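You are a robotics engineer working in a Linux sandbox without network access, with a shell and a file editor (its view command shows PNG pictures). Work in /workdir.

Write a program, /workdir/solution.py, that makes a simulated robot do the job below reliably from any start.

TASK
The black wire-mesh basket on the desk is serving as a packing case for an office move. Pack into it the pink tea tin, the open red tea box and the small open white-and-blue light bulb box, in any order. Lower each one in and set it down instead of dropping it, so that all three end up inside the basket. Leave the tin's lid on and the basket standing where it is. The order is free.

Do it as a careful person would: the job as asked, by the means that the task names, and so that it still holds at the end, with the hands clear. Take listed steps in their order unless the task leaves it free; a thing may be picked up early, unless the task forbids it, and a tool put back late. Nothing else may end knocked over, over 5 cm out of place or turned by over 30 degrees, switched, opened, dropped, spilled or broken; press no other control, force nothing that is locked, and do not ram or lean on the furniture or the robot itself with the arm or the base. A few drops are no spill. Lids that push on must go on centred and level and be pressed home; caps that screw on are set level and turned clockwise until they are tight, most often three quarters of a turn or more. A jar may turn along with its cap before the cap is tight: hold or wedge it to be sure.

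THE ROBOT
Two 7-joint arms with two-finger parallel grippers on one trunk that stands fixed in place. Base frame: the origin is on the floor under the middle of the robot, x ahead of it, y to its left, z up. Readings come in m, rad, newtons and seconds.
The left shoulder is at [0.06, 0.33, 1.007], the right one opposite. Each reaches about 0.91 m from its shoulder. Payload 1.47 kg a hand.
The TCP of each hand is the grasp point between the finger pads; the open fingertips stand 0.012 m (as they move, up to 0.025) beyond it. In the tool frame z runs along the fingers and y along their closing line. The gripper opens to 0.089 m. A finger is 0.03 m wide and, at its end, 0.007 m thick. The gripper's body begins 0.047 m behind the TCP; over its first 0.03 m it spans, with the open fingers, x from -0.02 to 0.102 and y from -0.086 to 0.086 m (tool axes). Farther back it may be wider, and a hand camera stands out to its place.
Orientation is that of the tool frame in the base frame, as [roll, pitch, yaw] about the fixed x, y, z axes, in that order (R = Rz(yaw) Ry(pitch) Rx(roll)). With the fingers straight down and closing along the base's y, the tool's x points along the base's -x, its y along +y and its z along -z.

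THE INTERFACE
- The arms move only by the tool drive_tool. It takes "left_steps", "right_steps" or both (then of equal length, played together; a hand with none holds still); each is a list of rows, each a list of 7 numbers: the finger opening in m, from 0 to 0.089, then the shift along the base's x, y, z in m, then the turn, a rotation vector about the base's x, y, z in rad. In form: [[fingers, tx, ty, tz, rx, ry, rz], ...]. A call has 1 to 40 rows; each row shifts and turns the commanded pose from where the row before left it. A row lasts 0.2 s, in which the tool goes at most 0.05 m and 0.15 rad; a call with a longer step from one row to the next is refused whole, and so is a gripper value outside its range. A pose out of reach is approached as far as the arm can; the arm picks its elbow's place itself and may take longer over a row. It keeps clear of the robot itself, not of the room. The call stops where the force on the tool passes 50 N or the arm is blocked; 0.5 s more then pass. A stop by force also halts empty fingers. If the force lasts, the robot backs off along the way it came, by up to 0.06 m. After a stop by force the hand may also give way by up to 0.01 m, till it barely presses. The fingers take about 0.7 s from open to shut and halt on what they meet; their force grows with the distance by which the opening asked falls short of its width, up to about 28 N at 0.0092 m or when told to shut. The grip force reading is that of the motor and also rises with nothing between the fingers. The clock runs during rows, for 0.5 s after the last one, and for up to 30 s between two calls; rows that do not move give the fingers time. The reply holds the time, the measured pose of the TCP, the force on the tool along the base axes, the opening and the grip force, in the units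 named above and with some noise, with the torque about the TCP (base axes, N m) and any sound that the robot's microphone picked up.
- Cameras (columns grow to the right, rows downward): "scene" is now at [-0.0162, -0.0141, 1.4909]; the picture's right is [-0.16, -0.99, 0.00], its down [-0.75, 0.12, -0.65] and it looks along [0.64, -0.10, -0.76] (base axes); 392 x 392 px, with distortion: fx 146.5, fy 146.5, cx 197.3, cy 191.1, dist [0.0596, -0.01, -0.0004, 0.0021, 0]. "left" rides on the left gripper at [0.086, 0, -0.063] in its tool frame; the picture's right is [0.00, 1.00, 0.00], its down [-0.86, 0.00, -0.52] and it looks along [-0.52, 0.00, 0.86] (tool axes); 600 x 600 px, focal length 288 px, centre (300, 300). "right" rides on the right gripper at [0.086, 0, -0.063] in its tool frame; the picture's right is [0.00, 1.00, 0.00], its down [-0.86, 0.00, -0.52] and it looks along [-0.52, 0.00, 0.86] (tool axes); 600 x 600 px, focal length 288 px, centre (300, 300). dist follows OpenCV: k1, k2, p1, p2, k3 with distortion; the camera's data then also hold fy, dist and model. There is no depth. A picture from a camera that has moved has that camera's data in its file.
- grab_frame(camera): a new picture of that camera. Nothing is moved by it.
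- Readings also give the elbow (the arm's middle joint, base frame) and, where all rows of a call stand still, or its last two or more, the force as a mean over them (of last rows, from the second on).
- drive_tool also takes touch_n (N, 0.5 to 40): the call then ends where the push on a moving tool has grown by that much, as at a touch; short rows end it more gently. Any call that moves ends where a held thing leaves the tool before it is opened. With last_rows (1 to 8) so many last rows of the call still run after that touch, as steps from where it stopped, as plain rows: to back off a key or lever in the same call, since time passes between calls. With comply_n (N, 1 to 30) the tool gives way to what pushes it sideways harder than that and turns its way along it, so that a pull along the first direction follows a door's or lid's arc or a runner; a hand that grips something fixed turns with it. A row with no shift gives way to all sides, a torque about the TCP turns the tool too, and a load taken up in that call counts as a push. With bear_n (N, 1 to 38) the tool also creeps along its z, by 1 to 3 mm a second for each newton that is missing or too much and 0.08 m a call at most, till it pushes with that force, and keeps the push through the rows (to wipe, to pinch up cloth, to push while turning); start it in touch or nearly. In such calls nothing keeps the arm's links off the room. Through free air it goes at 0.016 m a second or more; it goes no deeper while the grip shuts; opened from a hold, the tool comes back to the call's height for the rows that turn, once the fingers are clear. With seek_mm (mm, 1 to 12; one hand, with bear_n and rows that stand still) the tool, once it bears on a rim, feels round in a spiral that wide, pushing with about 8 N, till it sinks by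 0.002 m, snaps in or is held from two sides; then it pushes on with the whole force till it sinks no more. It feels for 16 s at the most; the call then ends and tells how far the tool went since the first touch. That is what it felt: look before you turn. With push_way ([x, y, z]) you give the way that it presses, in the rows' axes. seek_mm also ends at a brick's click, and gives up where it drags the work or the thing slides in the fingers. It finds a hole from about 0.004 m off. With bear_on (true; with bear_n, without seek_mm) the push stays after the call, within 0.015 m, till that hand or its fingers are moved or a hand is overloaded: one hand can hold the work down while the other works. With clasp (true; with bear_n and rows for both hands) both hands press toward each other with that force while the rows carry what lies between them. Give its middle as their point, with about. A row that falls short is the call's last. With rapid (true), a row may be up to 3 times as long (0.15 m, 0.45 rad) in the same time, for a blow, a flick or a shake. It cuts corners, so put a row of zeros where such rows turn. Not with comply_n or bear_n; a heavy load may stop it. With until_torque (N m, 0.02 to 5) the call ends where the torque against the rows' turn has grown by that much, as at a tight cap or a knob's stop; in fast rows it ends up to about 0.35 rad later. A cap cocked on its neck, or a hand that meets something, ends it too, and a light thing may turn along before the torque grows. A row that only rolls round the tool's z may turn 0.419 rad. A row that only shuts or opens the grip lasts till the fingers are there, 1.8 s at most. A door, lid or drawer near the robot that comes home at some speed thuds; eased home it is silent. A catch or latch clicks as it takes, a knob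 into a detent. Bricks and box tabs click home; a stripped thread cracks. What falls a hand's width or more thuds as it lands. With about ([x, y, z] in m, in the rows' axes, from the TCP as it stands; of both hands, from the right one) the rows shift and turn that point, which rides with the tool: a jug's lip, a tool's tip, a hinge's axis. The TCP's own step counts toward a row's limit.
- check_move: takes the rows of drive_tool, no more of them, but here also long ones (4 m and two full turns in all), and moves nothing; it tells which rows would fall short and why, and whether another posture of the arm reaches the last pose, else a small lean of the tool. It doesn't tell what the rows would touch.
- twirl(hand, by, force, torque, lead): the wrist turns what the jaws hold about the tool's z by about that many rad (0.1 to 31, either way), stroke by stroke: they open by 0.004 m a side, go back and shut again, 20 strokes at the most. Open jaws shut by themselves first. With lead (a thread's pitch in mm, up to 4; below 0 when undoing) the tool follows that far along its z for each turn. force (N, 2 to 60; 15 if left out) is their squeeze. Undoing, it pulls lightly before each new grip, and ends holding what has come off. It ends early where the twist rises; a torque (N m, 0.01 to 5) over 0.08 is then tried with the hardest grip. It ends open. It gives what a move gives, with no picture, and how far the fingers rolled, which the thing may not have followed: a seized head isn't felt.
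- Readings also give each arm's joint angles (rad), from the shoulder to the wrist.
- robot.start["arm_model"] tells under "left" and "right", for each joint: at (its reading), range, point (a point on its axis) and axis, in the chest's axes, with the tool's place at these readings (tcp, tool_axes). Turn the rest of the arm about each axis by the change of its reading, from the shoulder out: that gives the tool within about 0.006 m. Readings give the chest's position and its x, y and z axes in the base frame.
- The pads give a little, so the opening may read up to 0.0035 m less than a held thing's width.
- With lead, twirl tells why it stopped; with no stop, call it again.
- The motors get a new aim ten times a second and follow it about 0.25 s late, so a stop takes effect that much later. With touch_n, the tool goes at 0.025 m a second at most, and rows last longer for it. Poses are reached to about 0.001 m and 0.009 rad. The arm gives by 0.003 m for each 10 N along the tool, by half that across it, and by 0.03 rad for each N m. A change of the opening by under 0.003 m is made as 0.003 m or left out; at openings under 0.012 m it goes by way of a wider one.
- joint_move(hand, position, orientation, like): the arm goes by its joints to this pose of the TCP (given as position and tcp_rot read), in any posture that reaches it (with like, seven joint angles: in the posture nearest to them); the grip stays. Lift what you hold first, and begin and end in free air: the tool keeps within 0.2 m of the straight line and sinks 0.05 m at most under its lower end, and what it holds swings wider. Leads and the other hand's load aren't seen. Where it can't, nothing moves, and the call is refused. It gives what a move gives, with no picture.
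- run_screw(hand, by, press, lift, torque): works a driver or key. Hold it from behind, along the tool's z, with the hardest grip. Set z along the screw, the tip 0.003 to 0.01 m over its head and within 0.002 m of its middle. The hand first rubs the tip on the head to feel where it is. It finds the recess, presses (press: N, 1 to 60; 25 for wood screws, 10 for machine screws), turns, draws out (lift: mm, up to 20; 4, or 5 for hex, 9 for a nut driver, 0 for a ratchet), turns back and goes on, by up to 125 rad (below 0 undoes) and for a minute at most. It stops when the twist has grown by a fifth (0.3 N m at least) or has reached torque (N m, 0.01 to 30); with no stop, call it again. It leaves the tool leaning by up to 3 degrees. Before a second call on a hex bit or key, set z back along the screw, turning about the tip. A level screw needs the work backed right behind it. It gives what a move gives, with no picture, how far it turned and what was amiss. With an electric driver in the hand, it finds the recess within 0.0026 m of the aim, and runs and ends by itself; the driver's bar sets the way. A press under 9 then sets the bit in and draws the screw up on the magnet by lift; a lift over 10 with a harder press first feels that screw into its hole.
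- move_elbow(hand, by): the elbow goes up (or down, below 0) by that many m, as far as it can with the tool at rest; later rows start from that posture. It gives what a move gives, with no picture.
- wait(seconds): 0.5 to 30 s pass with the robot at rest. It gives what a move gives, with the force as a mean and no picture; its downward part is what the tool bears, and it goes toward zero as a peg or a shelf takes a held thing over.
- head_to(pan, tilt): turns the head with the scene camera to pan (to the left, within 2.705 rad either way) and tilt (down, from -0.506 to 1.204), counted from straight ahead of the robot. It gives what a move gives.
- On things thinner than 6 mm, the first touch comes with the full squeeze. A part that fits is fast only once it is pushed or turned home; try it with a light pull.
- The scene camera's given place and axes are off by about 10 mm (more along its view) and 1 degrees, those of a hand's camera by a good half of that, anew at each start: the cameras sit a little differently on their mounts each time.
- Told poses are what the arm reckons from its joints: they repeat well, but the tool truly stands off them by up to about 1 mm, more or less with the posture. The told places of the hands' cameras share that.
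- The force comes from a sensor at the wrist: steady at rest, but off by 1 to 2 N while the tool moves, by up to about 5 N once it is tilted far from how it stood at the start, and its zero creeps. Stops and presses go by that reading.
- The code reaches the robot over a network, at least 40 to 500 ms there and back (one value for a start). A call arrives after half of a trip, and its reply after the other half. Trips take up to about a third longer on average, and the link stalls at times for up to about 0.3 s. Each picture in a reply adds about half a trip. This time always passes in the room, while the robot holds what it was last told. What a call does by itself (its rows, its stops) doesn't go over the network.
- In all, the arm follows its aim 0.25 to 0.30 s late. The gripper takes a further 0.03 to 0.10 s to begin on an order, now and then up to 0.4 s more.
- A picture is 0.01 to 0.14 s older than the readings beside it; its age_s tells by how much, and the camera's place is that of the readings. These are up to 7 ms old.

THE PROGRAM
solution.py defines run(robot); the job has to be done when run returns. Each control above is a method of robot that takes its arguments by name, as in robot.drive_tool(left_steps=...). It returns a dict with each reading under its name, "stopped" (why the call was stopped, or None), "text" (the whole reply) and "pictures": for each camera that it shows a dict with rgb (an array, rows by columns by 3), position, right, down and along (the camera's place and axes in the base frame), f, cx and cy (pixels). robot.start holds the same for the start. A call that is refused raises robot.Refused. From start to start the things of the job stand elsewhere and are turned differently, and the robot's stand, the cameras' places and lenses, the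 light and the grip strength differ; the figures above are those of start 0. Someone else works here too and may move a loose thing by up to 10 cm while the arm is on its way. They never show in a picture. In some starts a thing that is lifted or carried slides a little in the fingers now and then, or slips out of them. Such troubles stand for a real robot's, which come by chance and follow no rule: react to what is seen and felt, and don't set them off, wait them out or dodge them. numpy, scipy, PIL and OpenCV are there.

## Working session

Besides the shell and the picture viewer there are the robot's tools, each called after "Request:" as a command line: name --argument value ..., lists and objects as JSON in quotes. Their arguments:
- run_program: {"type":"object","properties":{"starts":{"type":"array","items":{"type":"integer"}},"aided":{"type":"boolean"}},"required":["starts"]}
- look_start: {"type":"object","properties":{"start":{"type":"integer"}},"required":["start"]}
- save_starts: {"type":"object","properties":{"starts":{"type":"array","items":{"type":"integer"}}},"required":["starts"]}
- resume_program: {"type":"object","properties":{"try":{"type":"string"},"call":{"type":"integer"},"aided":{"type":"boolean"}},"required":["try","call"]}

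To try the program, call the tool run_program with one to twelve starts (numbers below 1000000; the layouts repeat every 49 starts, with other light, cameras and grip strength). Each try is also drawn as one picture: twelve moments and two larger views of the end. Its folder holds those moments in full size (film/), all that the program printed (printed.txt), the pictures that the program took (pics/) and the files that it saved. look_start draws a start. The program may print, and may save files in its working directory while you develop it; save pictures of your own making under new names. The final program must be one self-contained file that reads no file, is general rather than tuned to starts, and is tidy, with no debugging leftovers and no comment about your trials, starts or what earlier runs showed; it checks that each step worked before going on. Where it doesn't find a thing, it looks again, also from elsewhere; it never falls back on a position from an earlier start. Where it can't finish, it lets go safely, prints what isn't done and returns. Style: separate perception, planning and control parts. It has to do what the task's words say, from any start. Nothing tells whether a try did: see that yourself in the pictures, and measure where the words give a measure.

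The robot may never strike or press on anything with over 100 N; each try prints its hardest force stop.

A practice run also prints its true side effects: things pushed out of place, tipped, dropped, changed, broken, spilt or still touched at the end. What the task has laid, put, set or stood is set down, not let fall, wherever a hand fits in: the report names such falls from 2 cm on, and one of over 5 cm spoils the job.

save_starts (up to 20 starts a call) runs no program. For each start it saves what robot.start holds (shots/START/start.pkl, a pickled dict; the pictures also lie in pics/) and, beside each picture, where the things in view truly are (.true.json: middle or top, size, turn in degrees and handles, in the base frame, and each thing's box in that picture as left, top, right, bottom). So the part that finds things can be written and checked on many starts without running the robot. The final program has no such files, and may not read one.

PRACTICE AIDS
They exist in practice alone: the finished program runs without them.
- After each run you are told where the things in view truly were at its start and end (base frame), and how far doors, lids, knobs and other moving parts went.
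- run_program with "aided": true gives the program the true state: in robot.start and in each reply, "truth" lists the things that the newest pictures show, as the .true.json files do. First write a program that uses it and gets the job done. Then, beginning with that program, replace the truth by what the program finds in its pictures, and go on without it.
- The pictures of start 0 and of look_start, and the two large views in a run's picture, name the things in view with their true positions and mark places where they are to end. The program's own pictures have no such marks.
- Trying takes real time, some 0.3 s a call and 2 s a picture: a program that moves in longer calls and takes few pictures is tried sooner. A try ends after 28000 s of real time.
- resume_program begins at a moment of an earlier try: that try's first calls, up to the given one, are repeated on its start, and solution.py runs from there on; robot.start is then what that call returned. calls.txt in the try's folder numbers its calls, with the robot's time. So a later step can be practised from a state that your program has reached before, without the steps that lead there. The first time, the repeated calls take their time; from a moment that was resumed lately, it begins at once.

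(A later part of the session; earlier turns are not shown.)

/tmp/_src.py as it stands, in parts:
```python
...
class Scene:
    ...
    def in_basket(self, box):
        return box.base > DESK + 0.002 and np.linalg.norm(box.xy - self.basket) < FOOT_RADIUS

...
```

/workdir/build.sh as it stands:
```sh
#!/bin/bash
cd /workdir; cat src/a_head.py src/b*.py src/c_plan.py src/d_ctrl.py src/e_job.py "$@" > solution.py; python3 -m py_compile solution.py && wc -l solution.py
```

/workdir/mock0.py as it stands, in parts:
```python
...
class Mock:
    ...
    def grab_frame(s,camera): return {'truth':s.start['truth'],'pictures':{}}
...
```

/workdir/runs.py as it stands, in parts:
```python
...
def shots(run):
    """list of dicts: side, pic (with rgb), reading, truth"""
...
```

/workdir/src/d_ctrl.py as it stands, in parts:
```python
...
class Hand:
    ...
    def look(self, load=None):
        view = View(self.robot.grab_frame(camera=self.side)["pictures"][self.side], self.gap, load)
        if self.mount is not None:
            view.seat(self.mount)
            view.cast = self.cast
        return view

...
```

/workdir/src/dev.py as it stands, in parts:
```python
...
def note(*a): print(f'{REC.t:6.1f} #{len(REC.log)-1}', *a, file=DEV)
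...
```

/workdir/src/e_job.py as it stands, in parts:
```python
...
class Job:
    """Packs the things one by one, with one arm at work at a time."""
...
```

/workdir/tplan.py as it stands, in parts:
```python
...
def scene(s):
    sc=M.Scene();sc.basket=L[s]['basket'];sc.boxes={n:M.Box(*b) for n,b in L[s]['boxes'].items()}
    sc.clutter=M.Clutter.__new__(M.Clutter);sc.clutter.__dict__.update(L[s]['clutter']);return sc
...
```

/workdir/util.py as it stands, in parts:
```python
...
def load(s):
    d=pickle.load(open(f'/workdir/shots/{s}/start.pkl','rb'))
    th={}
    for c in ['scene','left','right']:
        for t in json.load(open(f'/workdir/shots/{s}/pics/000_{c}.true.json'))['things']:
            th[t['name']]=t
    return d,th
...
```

```bash
cd /workdir && grep -v -E 'cand' runs/032_start600/dev.txt | cut -c1-250; ls runs/032_start600/pics runs/032_start600/film; cat mont.py; cat runs/032_start600/printed.txt
```

```text
  32.0 #18 seek [tea tin,[[0.34,0.86],[-0.85,0.85]],0.88] -> None Box(0.683,-0.335,12,h0.116,b0.750)
  32.0 #18 seek [tea box,[[0.34,0.86],[-0.85,0.85]],0.88] -> None Box(0.499,-0.434,125,h0.078,b0.750)
  32.0 #18 seek [light bulb box,[[0.34,0.86],[-0.85,0.85]],0.88] -> None Box(0.625,0.344,67,h0.118,b0.750)
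  32.0 #18 survey [0.88] -> None [ 0.563 -0.092]
  32.0 #18 next_move [] -> [light bulb box,pack tw0.00 c1.1 left[0.625 0.344 0.844 1.161 0.   ] d0.0240 a0.000 cost0.2] 
  51.8 #21 locate [light bulb box] -> [Box(0.625,0.345,67,h0.118,b0.750),0.001,0.791] 
  51.8 #21 refit [light bulb box] -> True Box(0.625,0.345,67,h0.118,b0.750)
  56.0 #23 locate [light bulb box] -> [Box(0.626,0.345,67,h0.118,b0.750),0.001,1.012] 
  56.0 #23 refit [light bulb box] -> True Box(0.626,0.345,67,h0.118,b0.750)
  59.8 #25 glimpses [light bulb box] -> True 
  62.1 #26 close_on [left@[0.626 0.345 0.844] gap0.0605,light bulb box,left[0.626 0.345 0.844 1.174 0.   ] d0.0240 a0.000 cost0.2,0.0] -> None 
  72.4 #29 follow_basket [0.11] -> False [ 0.563 -0.092]
  89.9 #32 lower [left@[ 0.572 -0.088  0.854] gap0.0605,light bulb box,left[ 0.572 -0.088  0.849 -2.618  0.   ] d0.0240 a0.000 cost0.9,True] -> left[ 0.572 -0.088  0.854 -2.618  0.   ] d0.0187 a0.000 cost0.9 
  97.0 #38 locate [light bulb box] -> [Box(0.572,-0.089,-150,h0.118,b0.755),0.001,0.714] 
  97.0 #38 refit [light bulb box,0.03] -> True Box(0.572,-0.089,-150,h0.118,b0.755)
  97.0 #38 next_move [] -> [tea tin,tip tw-0.26 c3.3 right[ 0.681 -0.323  0.857  1.781 -0.   ] d0.0090 a0.012 cost1.0] 
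 111.5 #42 locate [tea tin] -> [Box(0.682,-0.335,12,h0.116,b0.750),0.001,1.38] 
 111.5 #42 refit [tea tin] -> True Box(0.682,-0.335,12,h0.116,b0.750)
 111.5 #42 locate [tea box] -> [Box(0.500,-0.433,128,h0.078,b0.750),0.001,0.84] 
 116.1 #44 locate [tea tin] -> [Box(0.682,-0.335,12,h0.116,b0.750),0.0,1.224] 
 116.1 #44 refit [tea tin] -> True Box(0.682,-0.335,12,h0.116,b0.750)
 116.1 #44 locate [tea box] -> [Box(0.501,-0.432,127,h0.078,b0.750),0.003,0.715] 
 119.6 #46 glimpses [tea tin] -> True 
 121.5 #47 close_on [right@[ 0.679 -0.324  0.857] gap0.0815,tea tin,right[ 0.679 -0.323  0.857  1.785 -0.   ] d0.0090 a0.012 cost1.0,0.078] -> None 
 139.3 #54 locate [tea tin] -> [Box(0.676,-0.434,87,h0.082,b0.750),0.008,1.029] 
 139.3 #54 refit [tea tin,0.03] -> True Box(0.676,-0.434,87,h0.082,b0.750)
 139.3 #54 tip [right@[ 0.675 -0.475  1.189] gap0.0889,tea tin,right[ 0.679 -0.323  0.857  1.785 -0.   ] d0.0090 a0.012 cost1.0,-0.262] -> None 
 139.3 #54 next_move [] -> [tea tin,pack tw0.00 c0.7 right[ 0.676 -0.434  0.8    1.524  0.   ] d0.0320 a0.000 cost0.1] 
 144.2 #57 locate [tea tin] -> [Box(0.676,-0.438,87,h0.082,b0.750),0.004,1.093] 
 144.2 #57 refit [tea tin] -> True Box(0.676,-0.438,87,h0.082,b0.750)
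 144.2 #57 locate [tea box] -> [Box(0.499,-0.433,127,h0.078,b0.750),0.001,0.859] 
 149.6 #59 locate [tea tin] -> [Box(0.677,-0.438,87,h0.082,b0.750),0.001,1.198] 
 149.6 #59 refit [tea tin] -> True Box(0.677,-0.438,87,h0.082,b0.750)
 149.6 #59 locate [tea box] -> [Box(0.501,-0.433,126,h0.078,b0.750),0.002,0.949] 
 153.8 #61 glimpses [tea tin] -> True 
 155.9 #62 close_on [right@[ 0.677 -0.438  0.8  ] gap0.0737,tea tin,right[ 0.677 -0.438  0.8    1.524  0.   ] d0.0320 a0.000 cost0.1,0.0] -> None 
 162.3 #65 follow_basket [0.11] -> False [ 0.563 -0.092]
 176.5 #68 lower [right@[ 0.572 -0.089  0.93 ] gap0.0737,tea tin,right[ 0.572 -0.089  0.923  2.094  0.   ] d0.0320 a0.000 cost0.5,True] -> right[ 0.572 -0.089  0.93   2.094  0.   ] d0.0245 a0.000 cost0.5 
 178.1 #69 heard: pop
 183.2 #74 locate [tea tin] -> [Box(0.553,-0.076,118,h0.082,b0.873),0.024,0.474] 
 183.2 #74 refit [tea tin,0.03] -> False Box(0.572,-0.089,120,h0.082,b0.873)
 183.2 #74 SETBACK the tea tin does not rest as it was put [ 0.572 -0.089  0.93   2.094  0.   ]
 199.6 #86 follow_basket [0.2] -> False [ 0.563 -0.092]
 199.6 #86 locate [tea tin] -> [Box(0.561,-0.082,120,h0.082,b0.873),0.014,0.236] 
 199.6 #86 refit [tea tin] -> False Box(0.572,-0.089,120,h0.082,b0.873)
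 199.6 #86 seek [tea tin,[[0.457,0.669],[-0.198,0.014]],0.7] -> None Box(0.548,-0.053,28,h0.116,b0.755)
 199.6 #86 next_move [] -> [tea box,pack tw0.00 c0.7 right[ 0.499 -0.434  0.796 -0.956  0.   ] d0.0320 a0.000 cost0.1] 
 210.9 #89 locate [tea box] -> [Box(0.503,-0.430,127,h0.078,b0.750),0.006,0.866] 
 210.9 #89 refit [tea box] -> True Box(0.503,-0.430,127,h0.078,b0.750)
 215.5 #91 locate [tea box] -> [Box(0.497,-0.433,125,h0.078,b0.750),0.007,0.851] 
 215.5 #91 refit [tea box] -> True Box(0.497,-0.433,125,h0.078,b0.750)
 220.0 #93 glimpses [tea box] -> True 
 222.1 #94 close_on [right@[ 0.498 -0.433  0.797] gap0.0644,tea box,right[ 0.497 -0.433  0.796 -0.959  0.   ] d0.0320 a0.000 cost0.1,0.0] -> None 
 231.4 #97 follow_basket [0.11] -> False [ 0.563 -0.092]
 245.8 #100 lower [right@[ 0.571 -0.09   0.926] gap0.0644,tea box,right[ 0.572 -0.089  0.919  2.094  0.   ] d0.0320 a0.000 cost0.6,True] -> right[ 0.571 -0.09   0.926  2.094  0.   ] d0.0246 a0.000 cost0.6 
 252.5 #106 locate [tea box] -> [Box(0.573,-0.089,120,h0.078,b0.873),0.002,0.963] 
 252.5 #106 refit [tea box,0.03] -> True Box(0.573,-0.089,120,h0.078,b0.873)
 252.5 #106 next_move [] -> None 
runs/032_start600/film:
00_0s.png
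01_12s.png
02_32s.png
03_56s.png
04_82s.png
05_93s.png
06_120s.png
07_139s.png
08_171s.png
09_191s.png
10_232s.png
11_258s.png

runs/032_start600/pics:
000_left.json
000_left.png
000_right.json
000_right.png
000_scene.json
000_scene.png
004_right.json
004_right.png
007_right.json
007_right.png
009_right.json
009_right.png
012_right.json
012_right.png
016_left.json
016_left.png
018_left.json
018_left.png
020_left.json
020_left.png
023_left.json
023_left.png
027_left.json
027_left.png
030_left.json
030_left.png
032_left.json
032_left.png
038_left.json
038_left.png
048_left.json
048_left.png
050_left.json
050_left.png
056_right.json
056_right.png
058_right.json
058_right.png
061_right.json
061_right.png
068_right.json
068_right.png
071_right.json
071_right.png
074_right.json
074_right.png
077_right.json
077_right.png
079_right.json
079_right.png
084_right.json
084_right.png
093_right.json
093_right.png
095_right.json
095_right.png
097_right.json
097_right.png
099_right.json
099_right.png
102_right.json
102_right.png
104_right.json
104_right.png
106_right.json
106_right.png
108_right.json
108_right.png
112_right.json
112_right.png
114_right.json
114_right.png
117_right.json
117_right.png
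121_right.json
121_right.png
130_right.json
130_right.png
132_right.json
132_right.png
import sys,cv2,numpy as np
def mont(ims,cols,size=None):
    if size: ims=[cv2.resize(i,size,interpolation=cv2.INTER_AREA) for i in ims]
    while len(ims)%cols: ims.append(np.zeros_like(ims[0]))
    return np.vstack([np.hstack(ims[i:i+cols]) for i in range(0,len(ims),cols)])
if __name__=='__main__':
    out=sys.argv[1]; cols=int(sys.argv[2]); sz=int(sys.argv[3])
    cv2.imwrite(out,mont([cv2.imread(f) for f in sys.argv[4:]],cols,(sz,sz)))
Looking again: the tea tin does not rest as it was put.
```

View /workdir/runs/032_start600/film.png

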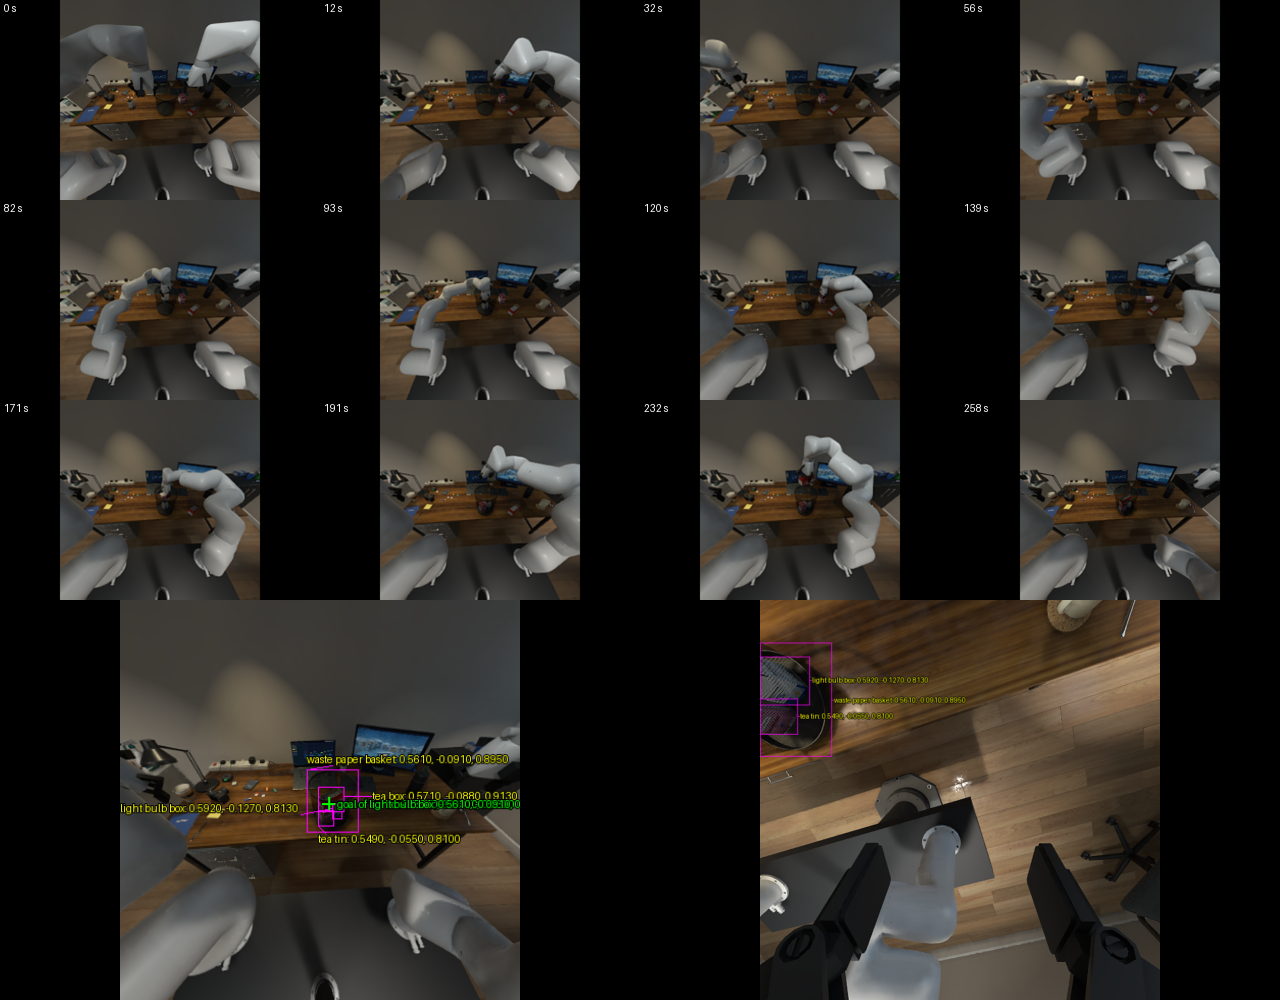

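```bash
cd /workdir && P=runs/032_start600/pics; python3 mont.py viz/a.png 3 500 $P/050_left.png $P/079_right.png $P/084_right.png $P/093_right.png $P/095_right.png $P/102_right.png; python3 - <<'EOF'
import pickle,numpy as np
L=pickle.load(open('/workdir/runs/032_start600/log.pkl','rb'))
for i in range(61,75):
    n,k,r=L[i]
    if n=='drive_tool':
        s='right'
        print(i,r['time'],len(k['right_steps']),r[s+'_position'],r[s+'_wrist_force'],r[s+'_wrist_torque'],r[s+'_finger_gap'],r[s+'_gripper_force'],r['stopped'],[l for l in r['text'].split('\n') if 'heard' in l])
    else: print(i,n)
EOF
```

```text
61 grab_frame
62 155.9 3 [0.677, -0.4376, 0.8] [0.0, 0.4, -0.1] [-0.05, 0.02, 0.01] 0.0737 27.8 None []
63 159.4 13 [0.6767, -0.4381, 1.1898] [-0.5, 0.2, -2.1] [-0.03, -0.05, 0.01] 0.0737 28.3 None []
64 162.3 11 [0.5727, -0.0896, 1.1906] [0.6, -0.1, -2.0] [-0.04, 0.08, 0.02] 0.0737 27.3 None []
65 grab_frame
66 171.5 40 [0.5723, -0.0887, 0.9902] [0.4, 0.3, -2.3] [-0.07, 0.05, 0.0] 0.0737 27.6 None []
67 174.2 10 [0.5717, -0.0895, 0.9415] [0.1, 0.0, -2.2] [-0.06, -0.01, 0.01] 0.0737 27.3 None []
68 176.5 38 [0.5724, -0.0892, 0.9305] [0.6, 0.2, -1.7] [-0.1, 0.0, 0.02] 0.0737 27.9 stopped in row 8 (right hand): the force on the tool changed by as much as was asked; the commanded pose now lies on the row's line, as far along as the tool got []
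69 178.1 3 [0.5722, -0.0891, 0.9305] [0.2, 0.2, 0.1] [-0.03, 0.04, 0.02] 0.0889 0.2 None ['heard: pop']
70 179.8 5 [0.5718, -0.0892, 0.9786] [0.2, 0.0, 0.2] [0.01, 0.03, 0.01] 0.0889 0.0 None []
71 181.2 3 [0.5727, -0.089, 1.0643] [0.4, 0.3, -0.2] [-0.03, 0.06, -0.01] 0.0889 0.2 None []
72 grab_frame
73 183.2 4 [0.572, -0.0897, 1.1911] [0.3, 0.3, 0.4] [-0.05, 0.06, 0.0] 0.0889 0.1 None []
74 grab_frame
```

View /workdir/viz/a.png

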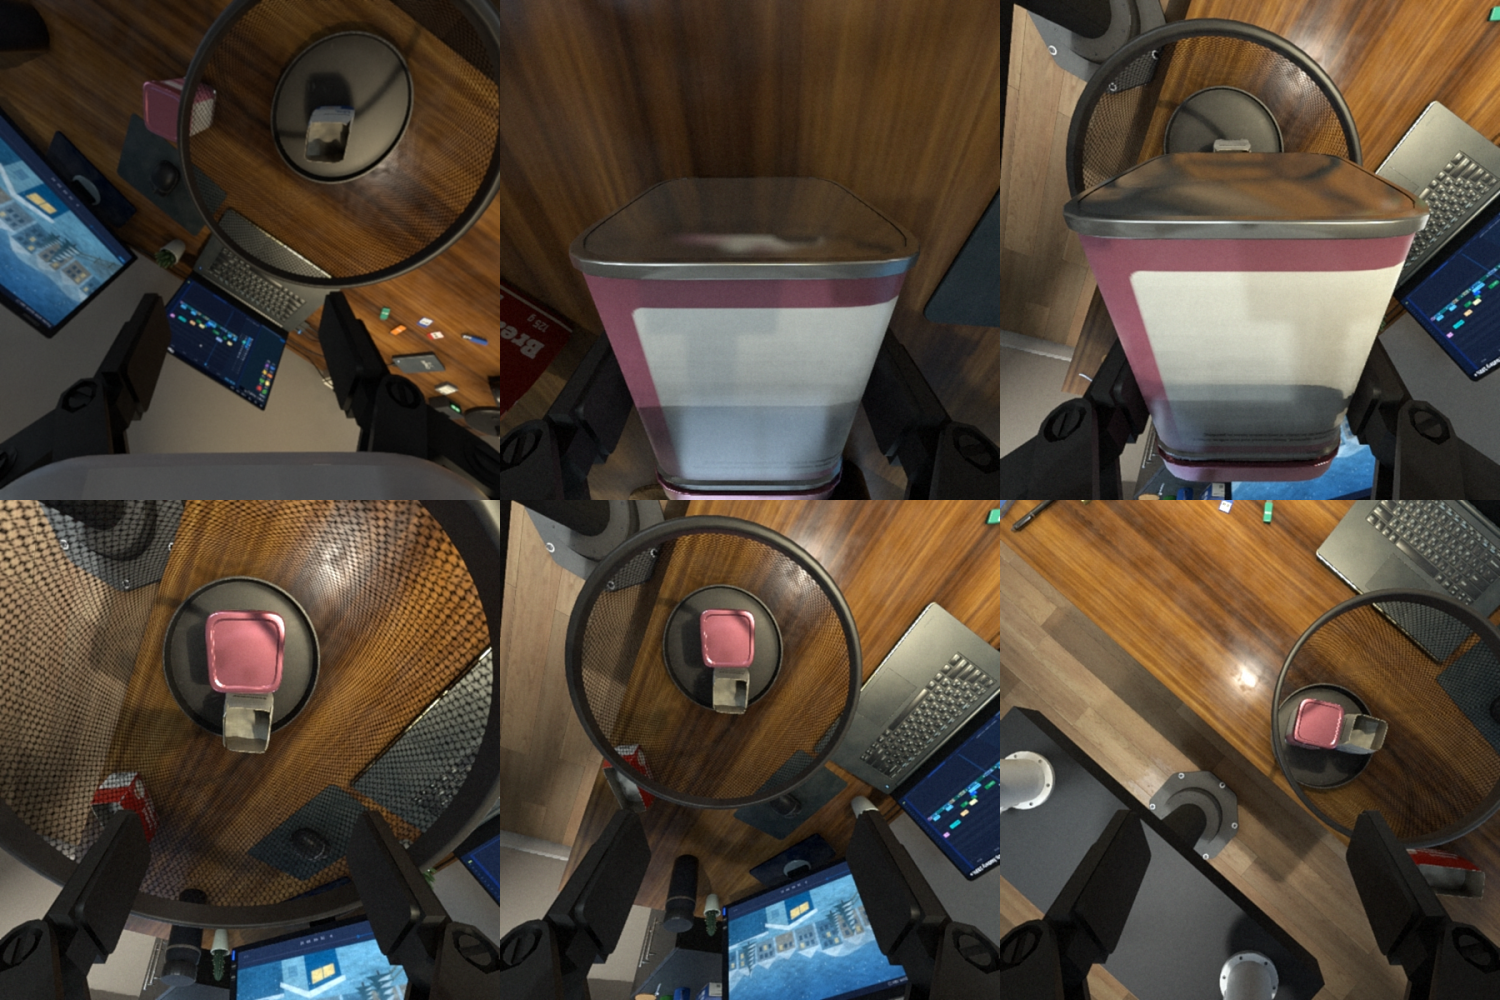

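```bash
cd /workdir && cat theld.py | head -40; cat runs.py lib.py | head -80; python3 - <<'EOF'
import pickle
L=pickle.load(open('/workdir/runs/030_start529/log.pkl','rb'))
for n,k,r in L:
    if n=='grab_frame':
        print(r.keys()); print(r['truth'][:3]); print(r['pictures']); break
EOF
```

```text
import pickle,glob,sys,numpy as np
for f in sorted(glob.glob('runs/*/log.pkl')):
    run=f.split('/')[1]
    if not any(run.startswith(p) for p in sys.argv[1:]): continue
    L=pickle.load(open(f,'rb'));last=None;out=[];t0=0;d0=None;T={}
    for i,(n,k,r) in enumerate(L):
        if n=='drive_tool':
            last=r;s='left' if 'left_steps' in k else 'right';rows=np.array(k[s+'_steps'])
            if not rows[:,1:].any(): t0=r['time'];p0=np.array(r[s+'_position']);T0=dict(T)
        if n=='grab_frame' and last:
            T.update({t['name']:t for t in r.get('truth',[])})
            s=k['camera'];p=np.array(last[s+'_position'])
            for t in r.get('truth',[]):
                if t['name'] in('tea tin','tea box','light bulb box') and t['centre'][2]>1.05:
                    d=np.array(t['centre'])-p;d0=np.array(T0[t['name']]['centre'])-p0
                    out.append(f"{t['name'].split()[-1 if 'tin' in t['name'] else -2]}[t{last['time']-t0:.0f} dz{(d0[2]-d[2])*1000:.0f} xy{np.hypot(*d[:2])*1000:.0f} tilt{t['tilt']}]")
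    print(run,' '.join(out))
import pickle,glob,cv2,numpy as np
def shots(run):
    """list of dicts: side, pic (with rgb), reading, truth"""
    log=pickle.load(open(f'/workdir/runs/{run}/log.pkl','rb'))
    files=[f for f in sorted(glob.glob(f'/workdir/runs/{run}/pics/*.png')) if not f.split('/')[-1].startswith('000')]
    out=[];last=log[0][2]
    for n,k,r in log:
        if n=='grab_frame':
            f=files[len(out)];assert k['camera'] in f
            pic=dict(r['pictures'][k['camera']]);pic['rgb']=cv2.imread(f)[...,::-1].copy()
            out.append(dict(side=k['camera'],pic=pic,reading=last,truth={t['name']:t for t in r.get('truth',[])},file=f))
        elif 'time' in r: last=r
    return out
import glob
def load_src(parts=('a','b','c')):
    g={}
    src=''.join(open(f).read() for f in sorted(glob.glob('/workdir/src/*.py')) if f.split('/')[-1][0] in parts and f.split('/')[-1]!='dev.py')
    open('/tmp/_src.py','w').write(src)
    import importlib.util,sys
    spec=importlib.util.spec_from_file_location('_src','/tmp/_src.py');m=importlib.util.module_from_spec(spec);sys.modules['_src']=m;spec.loader.exec_module(m)
    return m
dict_keys(['stopped', 'text', 'taken', 'truth', 'pictures'])
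[{'name': 'tea tin', 'centre': [0.626, -0.485, 0.806], 'size': [0.074, 0.074, 0.113], 'yaw': -13.0, 'tilt': 0, 'foot_top_z': [0.75, 0.863]}, {'name': 'waste paper basket', 'centre': [0.59, -0.217, 0.895], 'size': [0.26, 0.26, 0.29], 'yaw': 83.0, 'tilt': 0, 'foot_top_z': [0.75, 1.04]}, {'name': 'tea box', 'centre': [0.519, -0.495, 0.789], 'size': [0.14, 0.066, 0.078], 'yaw': -100.0, 'tilt': 0, 'foot_top_z': [0.75, 0.828]}]
{'right': {'position': array([ 0.4508, -0.4001,  1.3201]), 'right': array([ 9.318e-01, -3.628e-01, -4.000e-04]), 'down': array([-0.3519, -0.9041,  0.2425]), 'along': array([-0.0883, -0.2258, -0.9702]), 'f': 288.0, 'cx': 300.0, 'cy': 300.0, 'age_s': 0.017}}
```

```bash
cd /workdir && cat > theld2.py <<'EOF'
import pickle,glob,sys,numpy as np
from scipy.spatial.transform import Rotation as R
from runs import shots
rows=[]
for d in sorted(glob.glob('runs/*/log.pkl')):
    run=d.split('/')[1]
    if not ('020'<=run[:3]<='030'): continue
    try: S=shots(run)
    except Exception as e: continue
    for i,s in enumerate(S):
        side=s['side'];p=np.array(s['reading'][side+'_position']);A=R.from_euler('xyz',s['reading'][side+'_tcp_rot']).as_matrix()
        for n,t in s['truth'].items():
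            if n in('tea tin','tea box','light bulb box') and t['centre'][2]>1.05 and n in S[i-1]['truth']:
                q=S[i-1];p0=np.array(q['reading'][side+'_position']);A0=R.from_euler('xyz',q['reading'][side+'_tcp_rot']).as_matrix();t0=q['truth'][n]
                d=((np.array(t['centre'])-p)@A-(np.array(t0['centre'])-p0)@A0)*1000
                nxt=S[i+2]['truth'].get(n) if i+2<len(S) else None
                off=np.linalg.norm(np.array(nxt['centre'][:2])-t['centre'][:2])*1000 if nxt else -1
                rows.append((n,run,i,np.round(d),t['tilt']-t0['tilt'],round(np.degrees(np.arccos(-A[2,2]))),round(off)))
pickle.dump(rows,open('held.pkl','wb'))
for n in('tea tin','tea box','light bulb box'):
    r=[x for x in rows if x[0]==n];print(n,len(r))
    for x in r:
        if abs(x[3][0])>4 or abs(x[4])>4 or abs(x[3][2])>9: print('  ',*x[1:])
EOF
python3 theld2.py
```

```text
tea tin 103
   020_start10 39 [-1. -1.  3.] -10 24 7
   020_start20 22 [-2.  0. 10.] 8 29 8
   020_start22 27 [0. 1. 1.] -14 30 2
   020_start25 39 [-1.  0.  1.] 10 24 3
   020_start6 22 [-0. -1.  0.] 10 11 4
   021_start1 28 [-4. -0.  4.] -15 43 8
   021_start11 27 [-6. -1.  5.] 0 6 1
   021_start14 37 [-7. -0.  3.] 2 0 0
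   021_start2 38 [1. 0. 3.] 6 14 3
   021_start21 32 [ 1. -2.  3.] 16 15 7
   021_start3 22 [ 0. -1.  0.] 9 16 5
   021_start5 27 [-6. -1.  6.] -10 19 8
   021_start9 22 [ 0. -1.  1.] 8 10 4
   022_start21 33 [-2. -0.  3.] -11 14 4
   022_start26 22 [-5. -0.  5.] 5 10 3
   022_start27 22 [ 1. -1. -1.] -13 42 6
   022_start28 22 [ 1. -0.  1.] 7 14 6
   022_start29 27 [-1. -2.  1.] -5 12 2
   022_start8 44 [-5. -2.  4.] -13 17 5
   023_start22 41 [ 0. -1.  1.] -12 30 4
   023_start3 35 [-0.  0.  0.] 10 17 4
   023_start30 58 [-6. -1.  5.] -2 18 4
   023_start32 45 [ 2. -0.  4.] -13 23 9
   023_start33 40 [ 1. -1.  0.] -19 23 5
   023_start9 59 [-1. -1.  2.] -9 11 2
   024_start199 22 [-2. -0.  3.] 12 17 4
   024_start299 22 [-0. -1.  1.] -13 19 3
   024_start36 22 [-3.  0. 12.] -25 33 5
   024_start37 22 [-0.  0.  1.] -13 20 4
   024_start38 22 [-0. -1.  0.] -10 17 3
   024_start449 27 [-0.  0.  0.] 7 17 3
   027_start399 39 [ 1. -2.  5.] 5 3 1
   027_start492 28 [ 1. -1.  1.] 9 10 5
   027_start493 22 [-3.  1.  4.] 16 17 5
   027_start495 22 [-3. -1.  3.] -15 19 4
   027_start496 33 [ 0. -1.  2.] -10 10 1
   027_start498 32 [ 2.  0. -1.] -7 16 2
   027_start499 27 [-1. -0.  4.] -6 11 2
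   027_start500 27 [-1. -1.  1.] 14 20 4
   027_start501 27 [-0.  0. -1.] 5 6 3
   028_start505 27 [-7. -1.  5.] -1 6 2
   028_start510 22 [-0.  1. -0.] 10 29 4
   028_start511 33 [-0. -1.  3.] -6 14 4
   028_start512 22 [-5.  0. 15.] 8 29 11
   029_start514 22 [ 0. -0.  1.] -6 10 1
   029_start515 28 [ 0. -1.  5.] -15 23 4
   029_start517 60 [-1. -1.  3.] -9 23 3
   029_start518 22 [ 0.  1. -1.] 7 14 4
   029_start519 22 [ 0. -1.  3.] -7 11 4
   029_start520 27 [-1. -2.  0.] 6 18 5
   029_start521 98 [-1. -1.  4.] 9 10 2
   029_start522 22 [-3. -2.  2.] 15 23 4
   029_start523 22 [ 0. -1. -0.] 12 22 4
   030_start526 22 [-1. -1.  1.] 16 33 4
   030_start527 22 [-4.  0.  4.] -13 19 9
   030_start528 22 [-1.  2.  1.] -14 17 2
   030_start541 22 [-1. -2.  0.] 12 14 2
   030_start548 22 [0. 0. 1.] -8 10 2
   030_start567 22 [ 0. -1. -0.] 11 14 4
   030_start570 22 [-0.  2.  4.] -7 10 2
tea box 106
   020_start10 45 [ 1.  4. -0.] 16 24 3
   020_start12 40 [-0.  1. 16.] 5 5 1
   020_start17 28 [ 1.  3. 14.] 11 11 5
   020_start20 28 [-1.  5.  4.] 14 27 7
   020_start22 33 [1. 3. 1.] 6 6 1
   020_start24 33 [-0. -1. 21.] 10 10 6
   020_start25 45 [ 0. -0.  0.] 10 25 3
   020_start31 40 [-2. -0.  7.] 9 9 4
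   021_start1 39 [-1.  1. 11.] 0 0 2
   021_start11 45 [-0. -3.  5.] 7 7 1
   021_start13 43 [0. 0. 1.] 11 11 4
   021_start15 39 [1. 2. 1.] 5 5 3
   021_start2 50 [ 0. -1.  7.] 14 14 4
   021_start21 38 [-0.  1.  1.] 15 15 2
   021_start3 28 [ 0. -5.  1.] 18 17 3
   021_start5 33 [-1.  2.  1.] 9 21 2
   021_start8 49 [-0. -1.  6.] 16 16 4
   021_start9 28 [-1. -2.  2.] 11 11 1
   022_start23 38 [0. 4. 1.] 9 9 2
   022_start26 28 [ 0. -2.  0.] 11 10 2
   022_start27 33 [-1.  2.  0.] 6 20 2
   022_start28 28 [-1. -3.  1.] 14 14 1
   022_start29 33 [0. 3. 1.] 12 12 2
   022_start8 50 [ 0. -2.  1.] 15 15 4
   023_start22 47 [1. 5. 1.] 6 6 2
   023_start3 41 [-0.  1.  0.] 17 17 2
   023_start30 75 [0. 1. 1.] 14 23 3
   023_start32 51 [-1.  1.  1.] 13 25 4
   023_start33 46 [-0.  4.  2.] 10 24 4
   023_start9 65 [0. 1. 2.] 11 11 2
   024_start149 33 [-0. -3.  1.] 14 14 4
   024_start199 34 [ 0. -3.  1.] 18 17 2
   024_start299 28 [-1. -0.  1.] 10 22 3
   024_start349 33 [-0.  1.  0.] 8 18 1
   024_start36 44 [ 1. -1.  1.] 6 20 2
   024_start38 28 [0. 0. 2.] 16 16 4
   024_start449 33 [ 0. -3.  0.] 17 17 4
   027_start492 38 [ 0. -2.  4.] 13 13 1
   027_start493 28 [ 0. -3. 14.] 17 17 6
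   027_start495 28 [-0. -0.  1.] 8 21 2
   027_start496 80 [0. 2. 0.] 10 10 4
   027_start498 38 [ 0.  0. -0.] 16 16 3
   027_start499 33 [-2. -3. 41.] 9 10 9
   027_start500 38 [-2. -0.  2.] 10 22 1
   027_start501 39 [ 1. -4.  1.] 6 6 1
   028_start502 33 [-1.  2.  0.] 5 4 2
   028_start503 33 [-0.  4.  1.] 10 11 2
   028_start505 39 [1. 2. 6.] 5 5 2
   028_start507 45 [-3. -2.  3.] 10 18 4
   028_start510 28 [-4.  2.  6.] 13 27 9
   028_start511 22 [-2. -1.  8.] 10 20 3
   028_start512 46 [-1.  3. 10.] 5 5 1
   028_start513 43 [-1.  3.  1.] 9 9 3
   029_start514 28 [-0.  2.  0.] 10 10 0
   029_start515 46 [-1. -2.  2.] 12 25 2
   029_start516 28 [-0. -3.  2.] 11 11 2
   029_start517 38 [-3. -2. 10.] 15 23 4
   029_start518 33 [ 1.  1. -1.] 14 14 1
   029_start519 28 [-0. -1.  8.] 11 12 2
   029_start520 38 [-5.  0.  7.] 14 23 3
   029_start521 109 [ 0. -3.  1.] 10 10 1
   029_start522 28 [-1.  1. -0.] 12 24 1
   029_start523 28 [-0.  4.  1.] 14 25 1
   030_start526 51 [-2.  4.  5.] 10 36 1
   030_start527 33 [-1. -1.  1.] 10 22 4
   030_start528 28 [ 2. -0.  1.] 16 17 4
   030_start529 39 [  2. -11.  -5.] -10 1 44
   030_start541 28 [ 0. -3.  1.] 14 14 1
   030_start546 44 [-1.  1.  0.] 5 5 2
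   030_start548 28 [1. 2. 1.] 10 10 2
   030_start554 33 [-0.  1.  0.] 5 5 3
   030_start567 34 [-1.  1. 11.] 13 14 5
   030_start570 45 [0. 1. 5.] 11 11 3
light bulb box 104
   020_start0 11 [-0.  1.  2.] 17 17 11
   020_start10 11 [-3. -0. 16.] 23 24 21
   020_start12 11 [ 2.  0. 11.] 21 21 17
   020_start17 11 [-1.  0.  6.] 27 27 19
   020_start18 11 [-1. -1.  1.] 18 18 11
   020_start20 11 [0. 1. 0.] 25 22 12
   020_start22 16 [ 1. -2.  1.] 10 14 4
   020_start24 11 [-1.  1.  1.] 18 15 9
   020_start25 16 [ 0. -1.  5.] 7 7 4
   020_start31 11 [0. 0. 1.] 8 12 3
   020_start6 11 [-1. -2.  1.] 14 18 8
   021_start11 16 [ 1. -0.  2.] 10 15 4
   021_start13 11 [ 0. -0.  1.] 19 18 12
   021_start15 16 [-3. -0. 17.] 10 15 9
   021_start2 21 [0. 2. 1.] 18 19 8
   021_start21 16 [ 0. -1. -0.] 15 15 7
   021_start3 11 [-1. -1.  1.] 15 15 6
   021_start5 16 [-1. -1.  5.] 12 14 8
   021_start7 11 [-1. -1.  2.] 8 14 3
   021_start8 16 [0. 2. 4.] 21 20 11
   021_start9 11 [-1. -3.  1.] 11 13 6
   022_start18 11 [-0.  0.  1.] 18 18 12
   022_start21 16 [-1. -0.  5.] 21 20 11
   022_start23 11 [-0. -2.  1.] 9 9 4
   022_start26 11 [-1. -1.  2.] 14 17 8
   022_start27 11 [-1.  2.  0.] 24 23 10
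   022_start28 11 [-1.  1.  2.] 18 16 9
   022_start29 16 [-0. -0.  0.] 13 13 5
   022_start8 21 [ 1. -2.  1.] 21 20 9
   023_start22 30 [-1. -2.  1.] 10 15 3
   023_start3 24 [-2. -0.  1.] -15 15 7
   023_start30 36 [ 1. -2.  1.] -23 23 8
   023_start33 29 [ 0. -1.  2.] -20 18 9
   023_start35 24 [-0.  2.  0.] -10 10 5
   023_start9 48 [-0. -1.  1.] 11 12 6
   024_start149 16 [-0. -3.  6.] 14 14 9
   024_start199 11 [-1.  1.  0.] 15 15 8
   024_start299 11 [-1. -2. -0.] 12 14 6
   024_start349 11 [-0. -1.  1.] 15 18 7
   024_start36 11 [-4.  1. 19.] 23 22 20
   024_start37 11 [-0.  0.  0.] 7 13 3
   024_start38 11 [-1. -1.  7.] 13 13 8
   024_start399 11 [ 0. -2.  2.] 7 14 4
   024_start449 16 [-1. -2. -0.] 22 20 9
   024_start49 11 [-0.  2.  1.] 16 16 10
   027_start399 16 [ 0. -2.  1.] 8 14 3
   027_start490 11 [ 1. -0.  1.] 17 17 11
   027_start492 11 [-2. -1.  5.] 11 14 9
   027_start493 11 [-1.  2.  7.] 15 15 10
   027_start495 11 [-0. -1.  2.] 13 14 8
   027_start496 11 [-1. -1.  5.] 13 17 8
   027_start498 21 [-3. -1.  0.] 16 16 11
   027_start499 16 [0. 0. 1.] 12 13 6
   027_start500 11 [-1. -0.  6.] 16 18 17
   027_start501 16 [-2.  1. 11.] 10 15 6
   028_start502 11 [-0.  0.  1.] 21 21 13
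   028_start503 16 [ 1.  1. -0.] 18 18 11
   028_start505 16 [-2.  0.  5.] 11 15 6
   028_start507 11 [-1. -0. 12.] 26 26 19
   028_start508 11 [-1.  1.  1.] 18 19 11
   028_start510 11 [ 0. -1.  0.] 23 21 10
   028_start511 16 [-0. -2.  1.] 20 20 11
   028_start512 11 [ 0. -1.  1.] 10 15 6
   028_start513 16 [1. 1. 0.] 9 9 3
   029_start514 11 [-0.  0.  1.] 18 15 8
   029_start515 11 [-4.  3. 15.] 9 14 9
   029_start516 11 [ 1. -4.  0.] 15 17 6
   029_start517 11 [-0.  1.  1.] 24 23 10
   029_start518 11 [1. 3. 2.] 18 16 9
   029_start519 11 [0. 1. 1.] 27 32 16
   029_start520 11 [-0. -1.  7.] 18 18 10
   029_start521 11 [-1. -1.  7.] 7 12 4
   029_start523 11 [-0. -3.  1.] 20 18 9
   029_start525 11 [ 0. -3. 13.] 9 9 8
   030_start526 11 [-2.  2. 12.] 23 23 19
   030_start527 11 [1. 1. 2.] 7 13 3
   030_start528 11 [1. 0. 0.] 14 13 6
   030_start539 11 [-1.  2.  9.] 17 17 13
   030_start541 11 [ 0. -0.  1.] 14 14 6
   030_start546 16 [-1. -0.  3.] 9 14 5
   030_start548 11 [-1. -1.  1.] 12 13 6
   030_start554 16 [ 1. -1.  0.] 11 15 4
   030_start567 11 [0. 2. 1.] 18 16 9
   030_start570 11 [-2. -1. 12.] 6 12 7
```

```bash
cd /workdir && cat > tcom.py <<'EOF'
import pickle,glob,sys,re,numpy as np
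from scipy.spatial.transform import Rotation as R
com=[];td=[]
for d in sorted(glob.glob('runs/*/log.pkl')):
    run=d.split('/')[1]
    if not ('020'<=run[:3]): continue
    L=pickle.load(open(d,'rb'));lid=None;held=None
    D=[(i,k,r,'left' if 'left_steps' in k else 'right') for i,(n,k,r) in enumerate(L) if n=='drive_tool']
    for j,(i,k,r,s) in enumerate(D):
        rows=np.array(k[s+'_steps']);A=R.from_euler('xyz',r[s+'_tcp_rot']).as_matrix();gap=r[s+'_finger_gap']
        if k.get('touch_n')==12: lid=rows[:,1:4].sum(0)*[1,1,0] if np.linalg.norm(rows[:,1:3].sum(0))>0.02 else lid
        if 'left the tool' in (r['stopped'] or ''): lid=held=None
        if not rows[:,1:].any():
            if rows[0,0]==0 and 0.072<gap<0.076 and lid is not None: held=np.sign(A[:,0]@lid)
            elif rows[0,0]>0 and held is not None:
                lid=held*A[:,0]
                f=lambda q,w:np.array(D[q][2][s+'_wrist_'+w])
                h=A[:,0]*[1,1,0];h/=np.linalg.norm(h);ax=np.cross([0,0,1],held*h)
                before=[j-2,j-3];after=[j+1,j+2]
                w=np.mean([f(q,'force')[2] for q in after])-np.mean([f(q,'force')[2] for q in before])
                t=(np.mean([f(q,'torque') for q in before],0)-np.mean([f(q,'torque') for q in after],0))@ax
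                if r[s+'_position'][2]>0.88:
                    com.append((w,t,held));td.append((run,f(j-1,'force')[2]-np.mean([f(q,'force')[2] for q in before]),(f(j-1,'torque')-np.mean([f(q,'torque') for q in before],0))@ax))
                held=None
com=np.array(com);print(len(com),'weight',np.median(com[:,0]))
for h in(1,-1):
    c=com[com[:,2]==h];print('lid toward camera' if h>0 else 'bottom toward camera',len(c),'com toward lid mm',c[:,1].mean()/2.1*1000,'+-',c[:,1].std()/2.1*1000/len(c)**.5,'sd',c[:,1].std()/2.1*1000)
f=np.array([x[1] for x in td]);print('support force pct',np.round(np.percentile(f,[0,5,25,50,75,95,100]),1));print([x for x in td if '600' in x[0] or '596' in x[0]])
EOF
python3 tcom.py
```

```text
107 weight 2.25
lid toward camera 48 com toward lid mm -5.818660861177243 +- 1.950602989395341 sd 13.514173932113865
bottom toward camera 59 com toward lid mm -6.945572147582043 +- 1.7484899351244787 sd 13.430406030372447
support force pct [-0.4  0.1  0.4  0.6  1.1  1.5  2.7]
[('031_start596', np.float64(0.6000000000000001), np.float64(-0.04003401971816902)), ('032_start600', np.float64(0.55), np.float64(-0.04031110031323648))]
```

```bash
cd /workdir && cat > devx/rel.py <<'EOF'

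def _truth(tag):
    note('TRUTH', tag, ' | '.join(f"{n} {t['centre']} yaw{t['yaw']} tilt{t['tilt']} {t['foot_top_z']}" for n, t in REC.truth.items() if n in ('tea tin', 'light bulb box', 'tea box') and np.linalg.norm(np.array(t['centre'][:2]) - JOB.scene.basket) < 0.12))
_let_go = Job.let_go
def _lg(self, hand, name, station):
    global JOB
    JOB = self
    inside = self.scene.in_basket(station.box)
    if inside: REC.grab_frame(camera='scene'); hand.look(); _truth('before ' + name)
    try: _let_go(self, hand, name, station)
    finally:
        if inside: _truth('after ' + name)
Job.let_go = _lg
EOF
./build.sh src/dev.py devx/rel.py
```

```text
1615 solution.py
```

Request:
run_program --starts '[600,596]' --aided true

```text
start 600: the program ran to its end; ended at 267 s after 117 calls; force stops 0; side effects: none; picture: runs/033_start600/film.png
truly, at the start (base frame, m): tea tin middle [0.682, -0.334, 0.806], turned -78.0 degrees; waste paper basket middle [0.561, -0.092, 0.895], turned 51.0 degrees; tea box middle [0.499, -0.433, 0.789], turned -55.0 degrees; light bulb box middle [0.624, 0.344, 0.809], turned 156.0 degrees
truly, at the end (base frame, m): tea tin middle [0.569, -0.083, 0.912], turned 125.0 degrees; waste paper basket middle [0.561, -0.092, 0.895], turned 51.0 degrees; tea box middle [0.569, -0.082, 0.99], turned -59.0 degrees; light bulb box middle [0.573, -0.087, 0.813], turned -60.0 degrees
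truly, parts that move: camera card door turns from 0 (shut) to 110 (open) degrees: 0 at the start, 0 to 0 on the way, 0 at the end; shutter button slides from 0 (shut) to 2 (open) mm: -0 at the start, -0 to -0 on the way, -0 at the end; camera view key slides from 0 (shut) to 1 (open) mm: -0 at the start, -0 to -0 on the way, -0 at the end; camera thumb wheel turns from 0 (shut) to 360 (open) degrees: -0 at the start, -0 to -0 on the way, -0 at the end; touchpad slides from 0 (shut) to 1 (open) mm: -0 at the start, -0 to -0 on the way, -0 at the end; top pedestal drawer slides from 0 (shut) to 455 (open) mm: 0 at the start, 0 to 0 on the way, 0 at the end; main mouse button slides from 0 (shut) to 1 (open) mm: -0 at the start, -0 to -0 on the way, -0 at the end; second alt key slides from 0 (shut) to 1 (open) mm: -0 at the start, -0 to -0 on the way, -0 at the end
Looking again: the tea tin slipped out of the fingers.

start 596: the program ran to its end; ended at 279 s after 119 calls; force stops 0; side effects: none; picture: runs/033_start596/film.png
truly, at the start (base frame, m): tea tin middle [0.58, -0.305, 0.806], turned 49.0 degrees; waste paper basket middle [0.634, -0.075, 0.895], turned 82.0 degrees; tea box middle [0.533, -0.509, 0.789], turned 138.0 degrees; light bulb box middle [0.576, 0.253, 0.809], turned 5.0 degrees
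truly, at the end (base frame, m): tea tin middle [0.635, -0.085, 0.909], turned 177.0 degrees; waste paper basket middle [0.634, -0.075, 0.895], turned 82.0 degrees; tea box middle [0.635, -0.086, 0.987], turned -92.0 degrees; light bulb box middle [0.634, -0.078, 0.813], turned 180.0 degrees
truly, parts that move: touchpad slides from 0 (shut) to 1 (open) mm: -0 at the start, -0 to -0 on the way, -0 at the end; menu key slides from 0 (shut) to 1 (open) mm: -0 at the start, -0 to -0 on the way, -0 at the end; right arrow key slides from 0 (shut) to 1 (open) mm: -0 at the start, -0 to -0 on the way, -0 at the end; down arrow key slides from 0 (shut) to 1 (open) mm: -0 at the start, -0 to -0 on the way, -0 at the end; left arrow key slides from 0 (shut) to 1 (open) mm: -0 at the start, -0 to -0 on the way, -0 at the end; second control key slides from 0 (shut) to 1 (open) mm: -0 at the start, -0 to -0 on the way, -0 at the end; end key slides from 0 (shut) to 1 (open) mm: -0 at the start, -0 to -0 on the way, -0 at the end; up arrow key slides from 0 (shut) to 1 (open) mm: -0 at the start, -0 to -0 on the way, -0 at the end
```

```bash
cd /workdir && grep -h -E 'TRUTH|lower' runs/033_start600/dev.txt runs/033_start596/dev.txt | sed -e 's/ cost[0-9.]*//g' | cut -c1-260
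```

```text
  90.0 #32 lower [left@[ 0.572 -0.088  0.858] gap0.0605,light bulb box,left[ 0.572 -0.087  0.849 -2.618  0.   ] d0.0240 a0.000,True] -> left[ 0.572 -0.088  0.858 -2.618  0.   ] d0.0154 a0.000 
  90.0 #34 TRUTH before light bulb box light bulb box [0.572, -0.087, 0.813] yaw-60.0 tilt0 [0.754, 0.872]
  97.9 #40 TRUTH after light bulb box light bulb box [0.573, -0.087, 0.813] yaw-60.0 tilt0 [0.754, 0.872]
 211.8 #87 lower [right@[ 0.572 -0.087  0.927] gap0.0737,tea tin,right[ 0.572 -0.088  0.923  2.107  0.   ] d0.0320 a0.000,True] -> right[ 0.572 -0.087  0.927  2.107  0.   ] d0.0277 a0.000 
 211.8 #89 TRUTH before tea tin tea tin [0.57, -0.083, 0.912] yaw-152.0 tilt90 [0.875, 0.949] | light bulb box [0.573, -0.087, 0.813] yaw-60.0 tilt0 [0.754, 0.872]
 218.9 #95 TRUTH after tea tin tea tin [0.569, -0.083, 0.912] yaw95.0 tilt90 [0.875, 0.949] | light bulb box [0.573, -0.087, 0.813] yaw-60.0 tilt0 [0.754, 0.872]
 256.3 #108 lower [right@[ 0.57  -0.084  1.005] gap0.0644,tea box,right[ 0.57  -0.083  1.001 -1.034  0.   ] d0.0320 a0.000,True] -> right[ 0.57  -0.084  1.005 -1.034  0.   ] d0.0284 a0.000 
 256.3 #110 TRUTH before tea box tea tin [0.569, -0.083, 0.912] yaw129.0 tilt90 [0.875, 0.949] | tea box [0.57, -0.083, 0.991] yaw-59.0 tilt0 [0.952, 1.03] | light bulb box [0.573, -0.087, 0.813] yaw-60.0 tilt0 [0.754, 0.872]
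 263.2 #116 TRUTH after tea box tea tin [0.569, -0.083, 0.912] yaw125.0 tilt90 [0.875, 0.949] | tea box [0.569, -0.082, 0.99] yaw-59.0 tilt2 [0.948, 1.031] | light bulb box [0.573, -0.087, 0.813] yaw-60.0 tilt0 [0.754, 0.872]
  88.2 #31 lower [left@[0.5   0.14  0.855] gap0.0608,light bulb box,left[ 0.5    0.14   0.836 -2.195  0.   ] d0.0320 a0.000,True] -> left[ 0.5    0.14   0.855 -2.195  0.   ] d0.0133 a0.000 
 141.6 #52 lower [right@[ 0.634 -0.075  0.853] gap0.0608,light bulb box,right[ 0.634 -0.076  0.841 -1.571  0.25 ] d0.0320 a0.000,True] -> right[ 0.634 -0.075  0.853 -1.571  0.25 ] d0.0196 a0.000 
 141.6 #54 TRUTH before light bulb box light bulb box [0.634, -0.077, 0.814] yaw180.0 tilt2 [0.754, 0.874]
 149.6 #60 TRUTH after light bulb box light bulb box [0.634, -0.078, 0.813] yaw-180.0 tilt0 [0.754, 0.872]
 221.1 #89 lower [right@[ 0.636 -0.078  0.925] gap0.0737,tea tin,right[ 0.635 -0.077  0.923  1.519  0.   ] d0.0320 a0.000,True] -> right[ 0.636 -0.078  0.925  1.519  0.   ] d0.0304 a0.000 
 221.1 #91 TRUTH before tea tin tea tin [0.635, -0.085, 0.91] yaw177.0 tilt90 [0.872, 0.947] | light bulb box [0.634, -0.078, 0.813] yaw-180.0 tilt0 [0.754, 0.872]
 228.5 #97 TRUTH after tea tin tea tin [0.635, -0.085, 0.909] yaw177.0 tilt89 [0.872, 0.947] | light bulb box [0.634, -0.078, 0.813] yaw-180.0 tilt0 [0.754, 0.872]
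 266.4 #110 lower [right@[ 0.635 -0.086  1.003] gap0.0645,tea box,right[ 0.635 -0.085  1.001  1.526  0.   ] d0.0320 a0.000,True] -> right[ 0.635 -0.086  1.003  1.526  0.   ] d0.0303 a0.000 
 266.4 #112 TRUTH before tea box tea tin [0.635, -0.085, 0.909] yaw177.0 tilt90 [0.872, 0.946] | tea box [0.634, -0.083, 0.989] yaw-92.0 tilt0 [0.949, 1.028] | light bulb box [0.634, -0.078, 0.813] yaw-180.0 tilt0 [0.754, 0.872]
 273.7 #118 TRUTH after tea box tea tin [0.635, -0.085, 0.909] yaw177.0 tilt89 [0.871, 0.946] | tea box [0.635, -0.086, 0.987] yaw-92.0 tilt3 [0.944, 1.03] | light bulb box [0.634, -0.078, 0.813] yaw180.0 tilt0 [0.754, 0.872]
```

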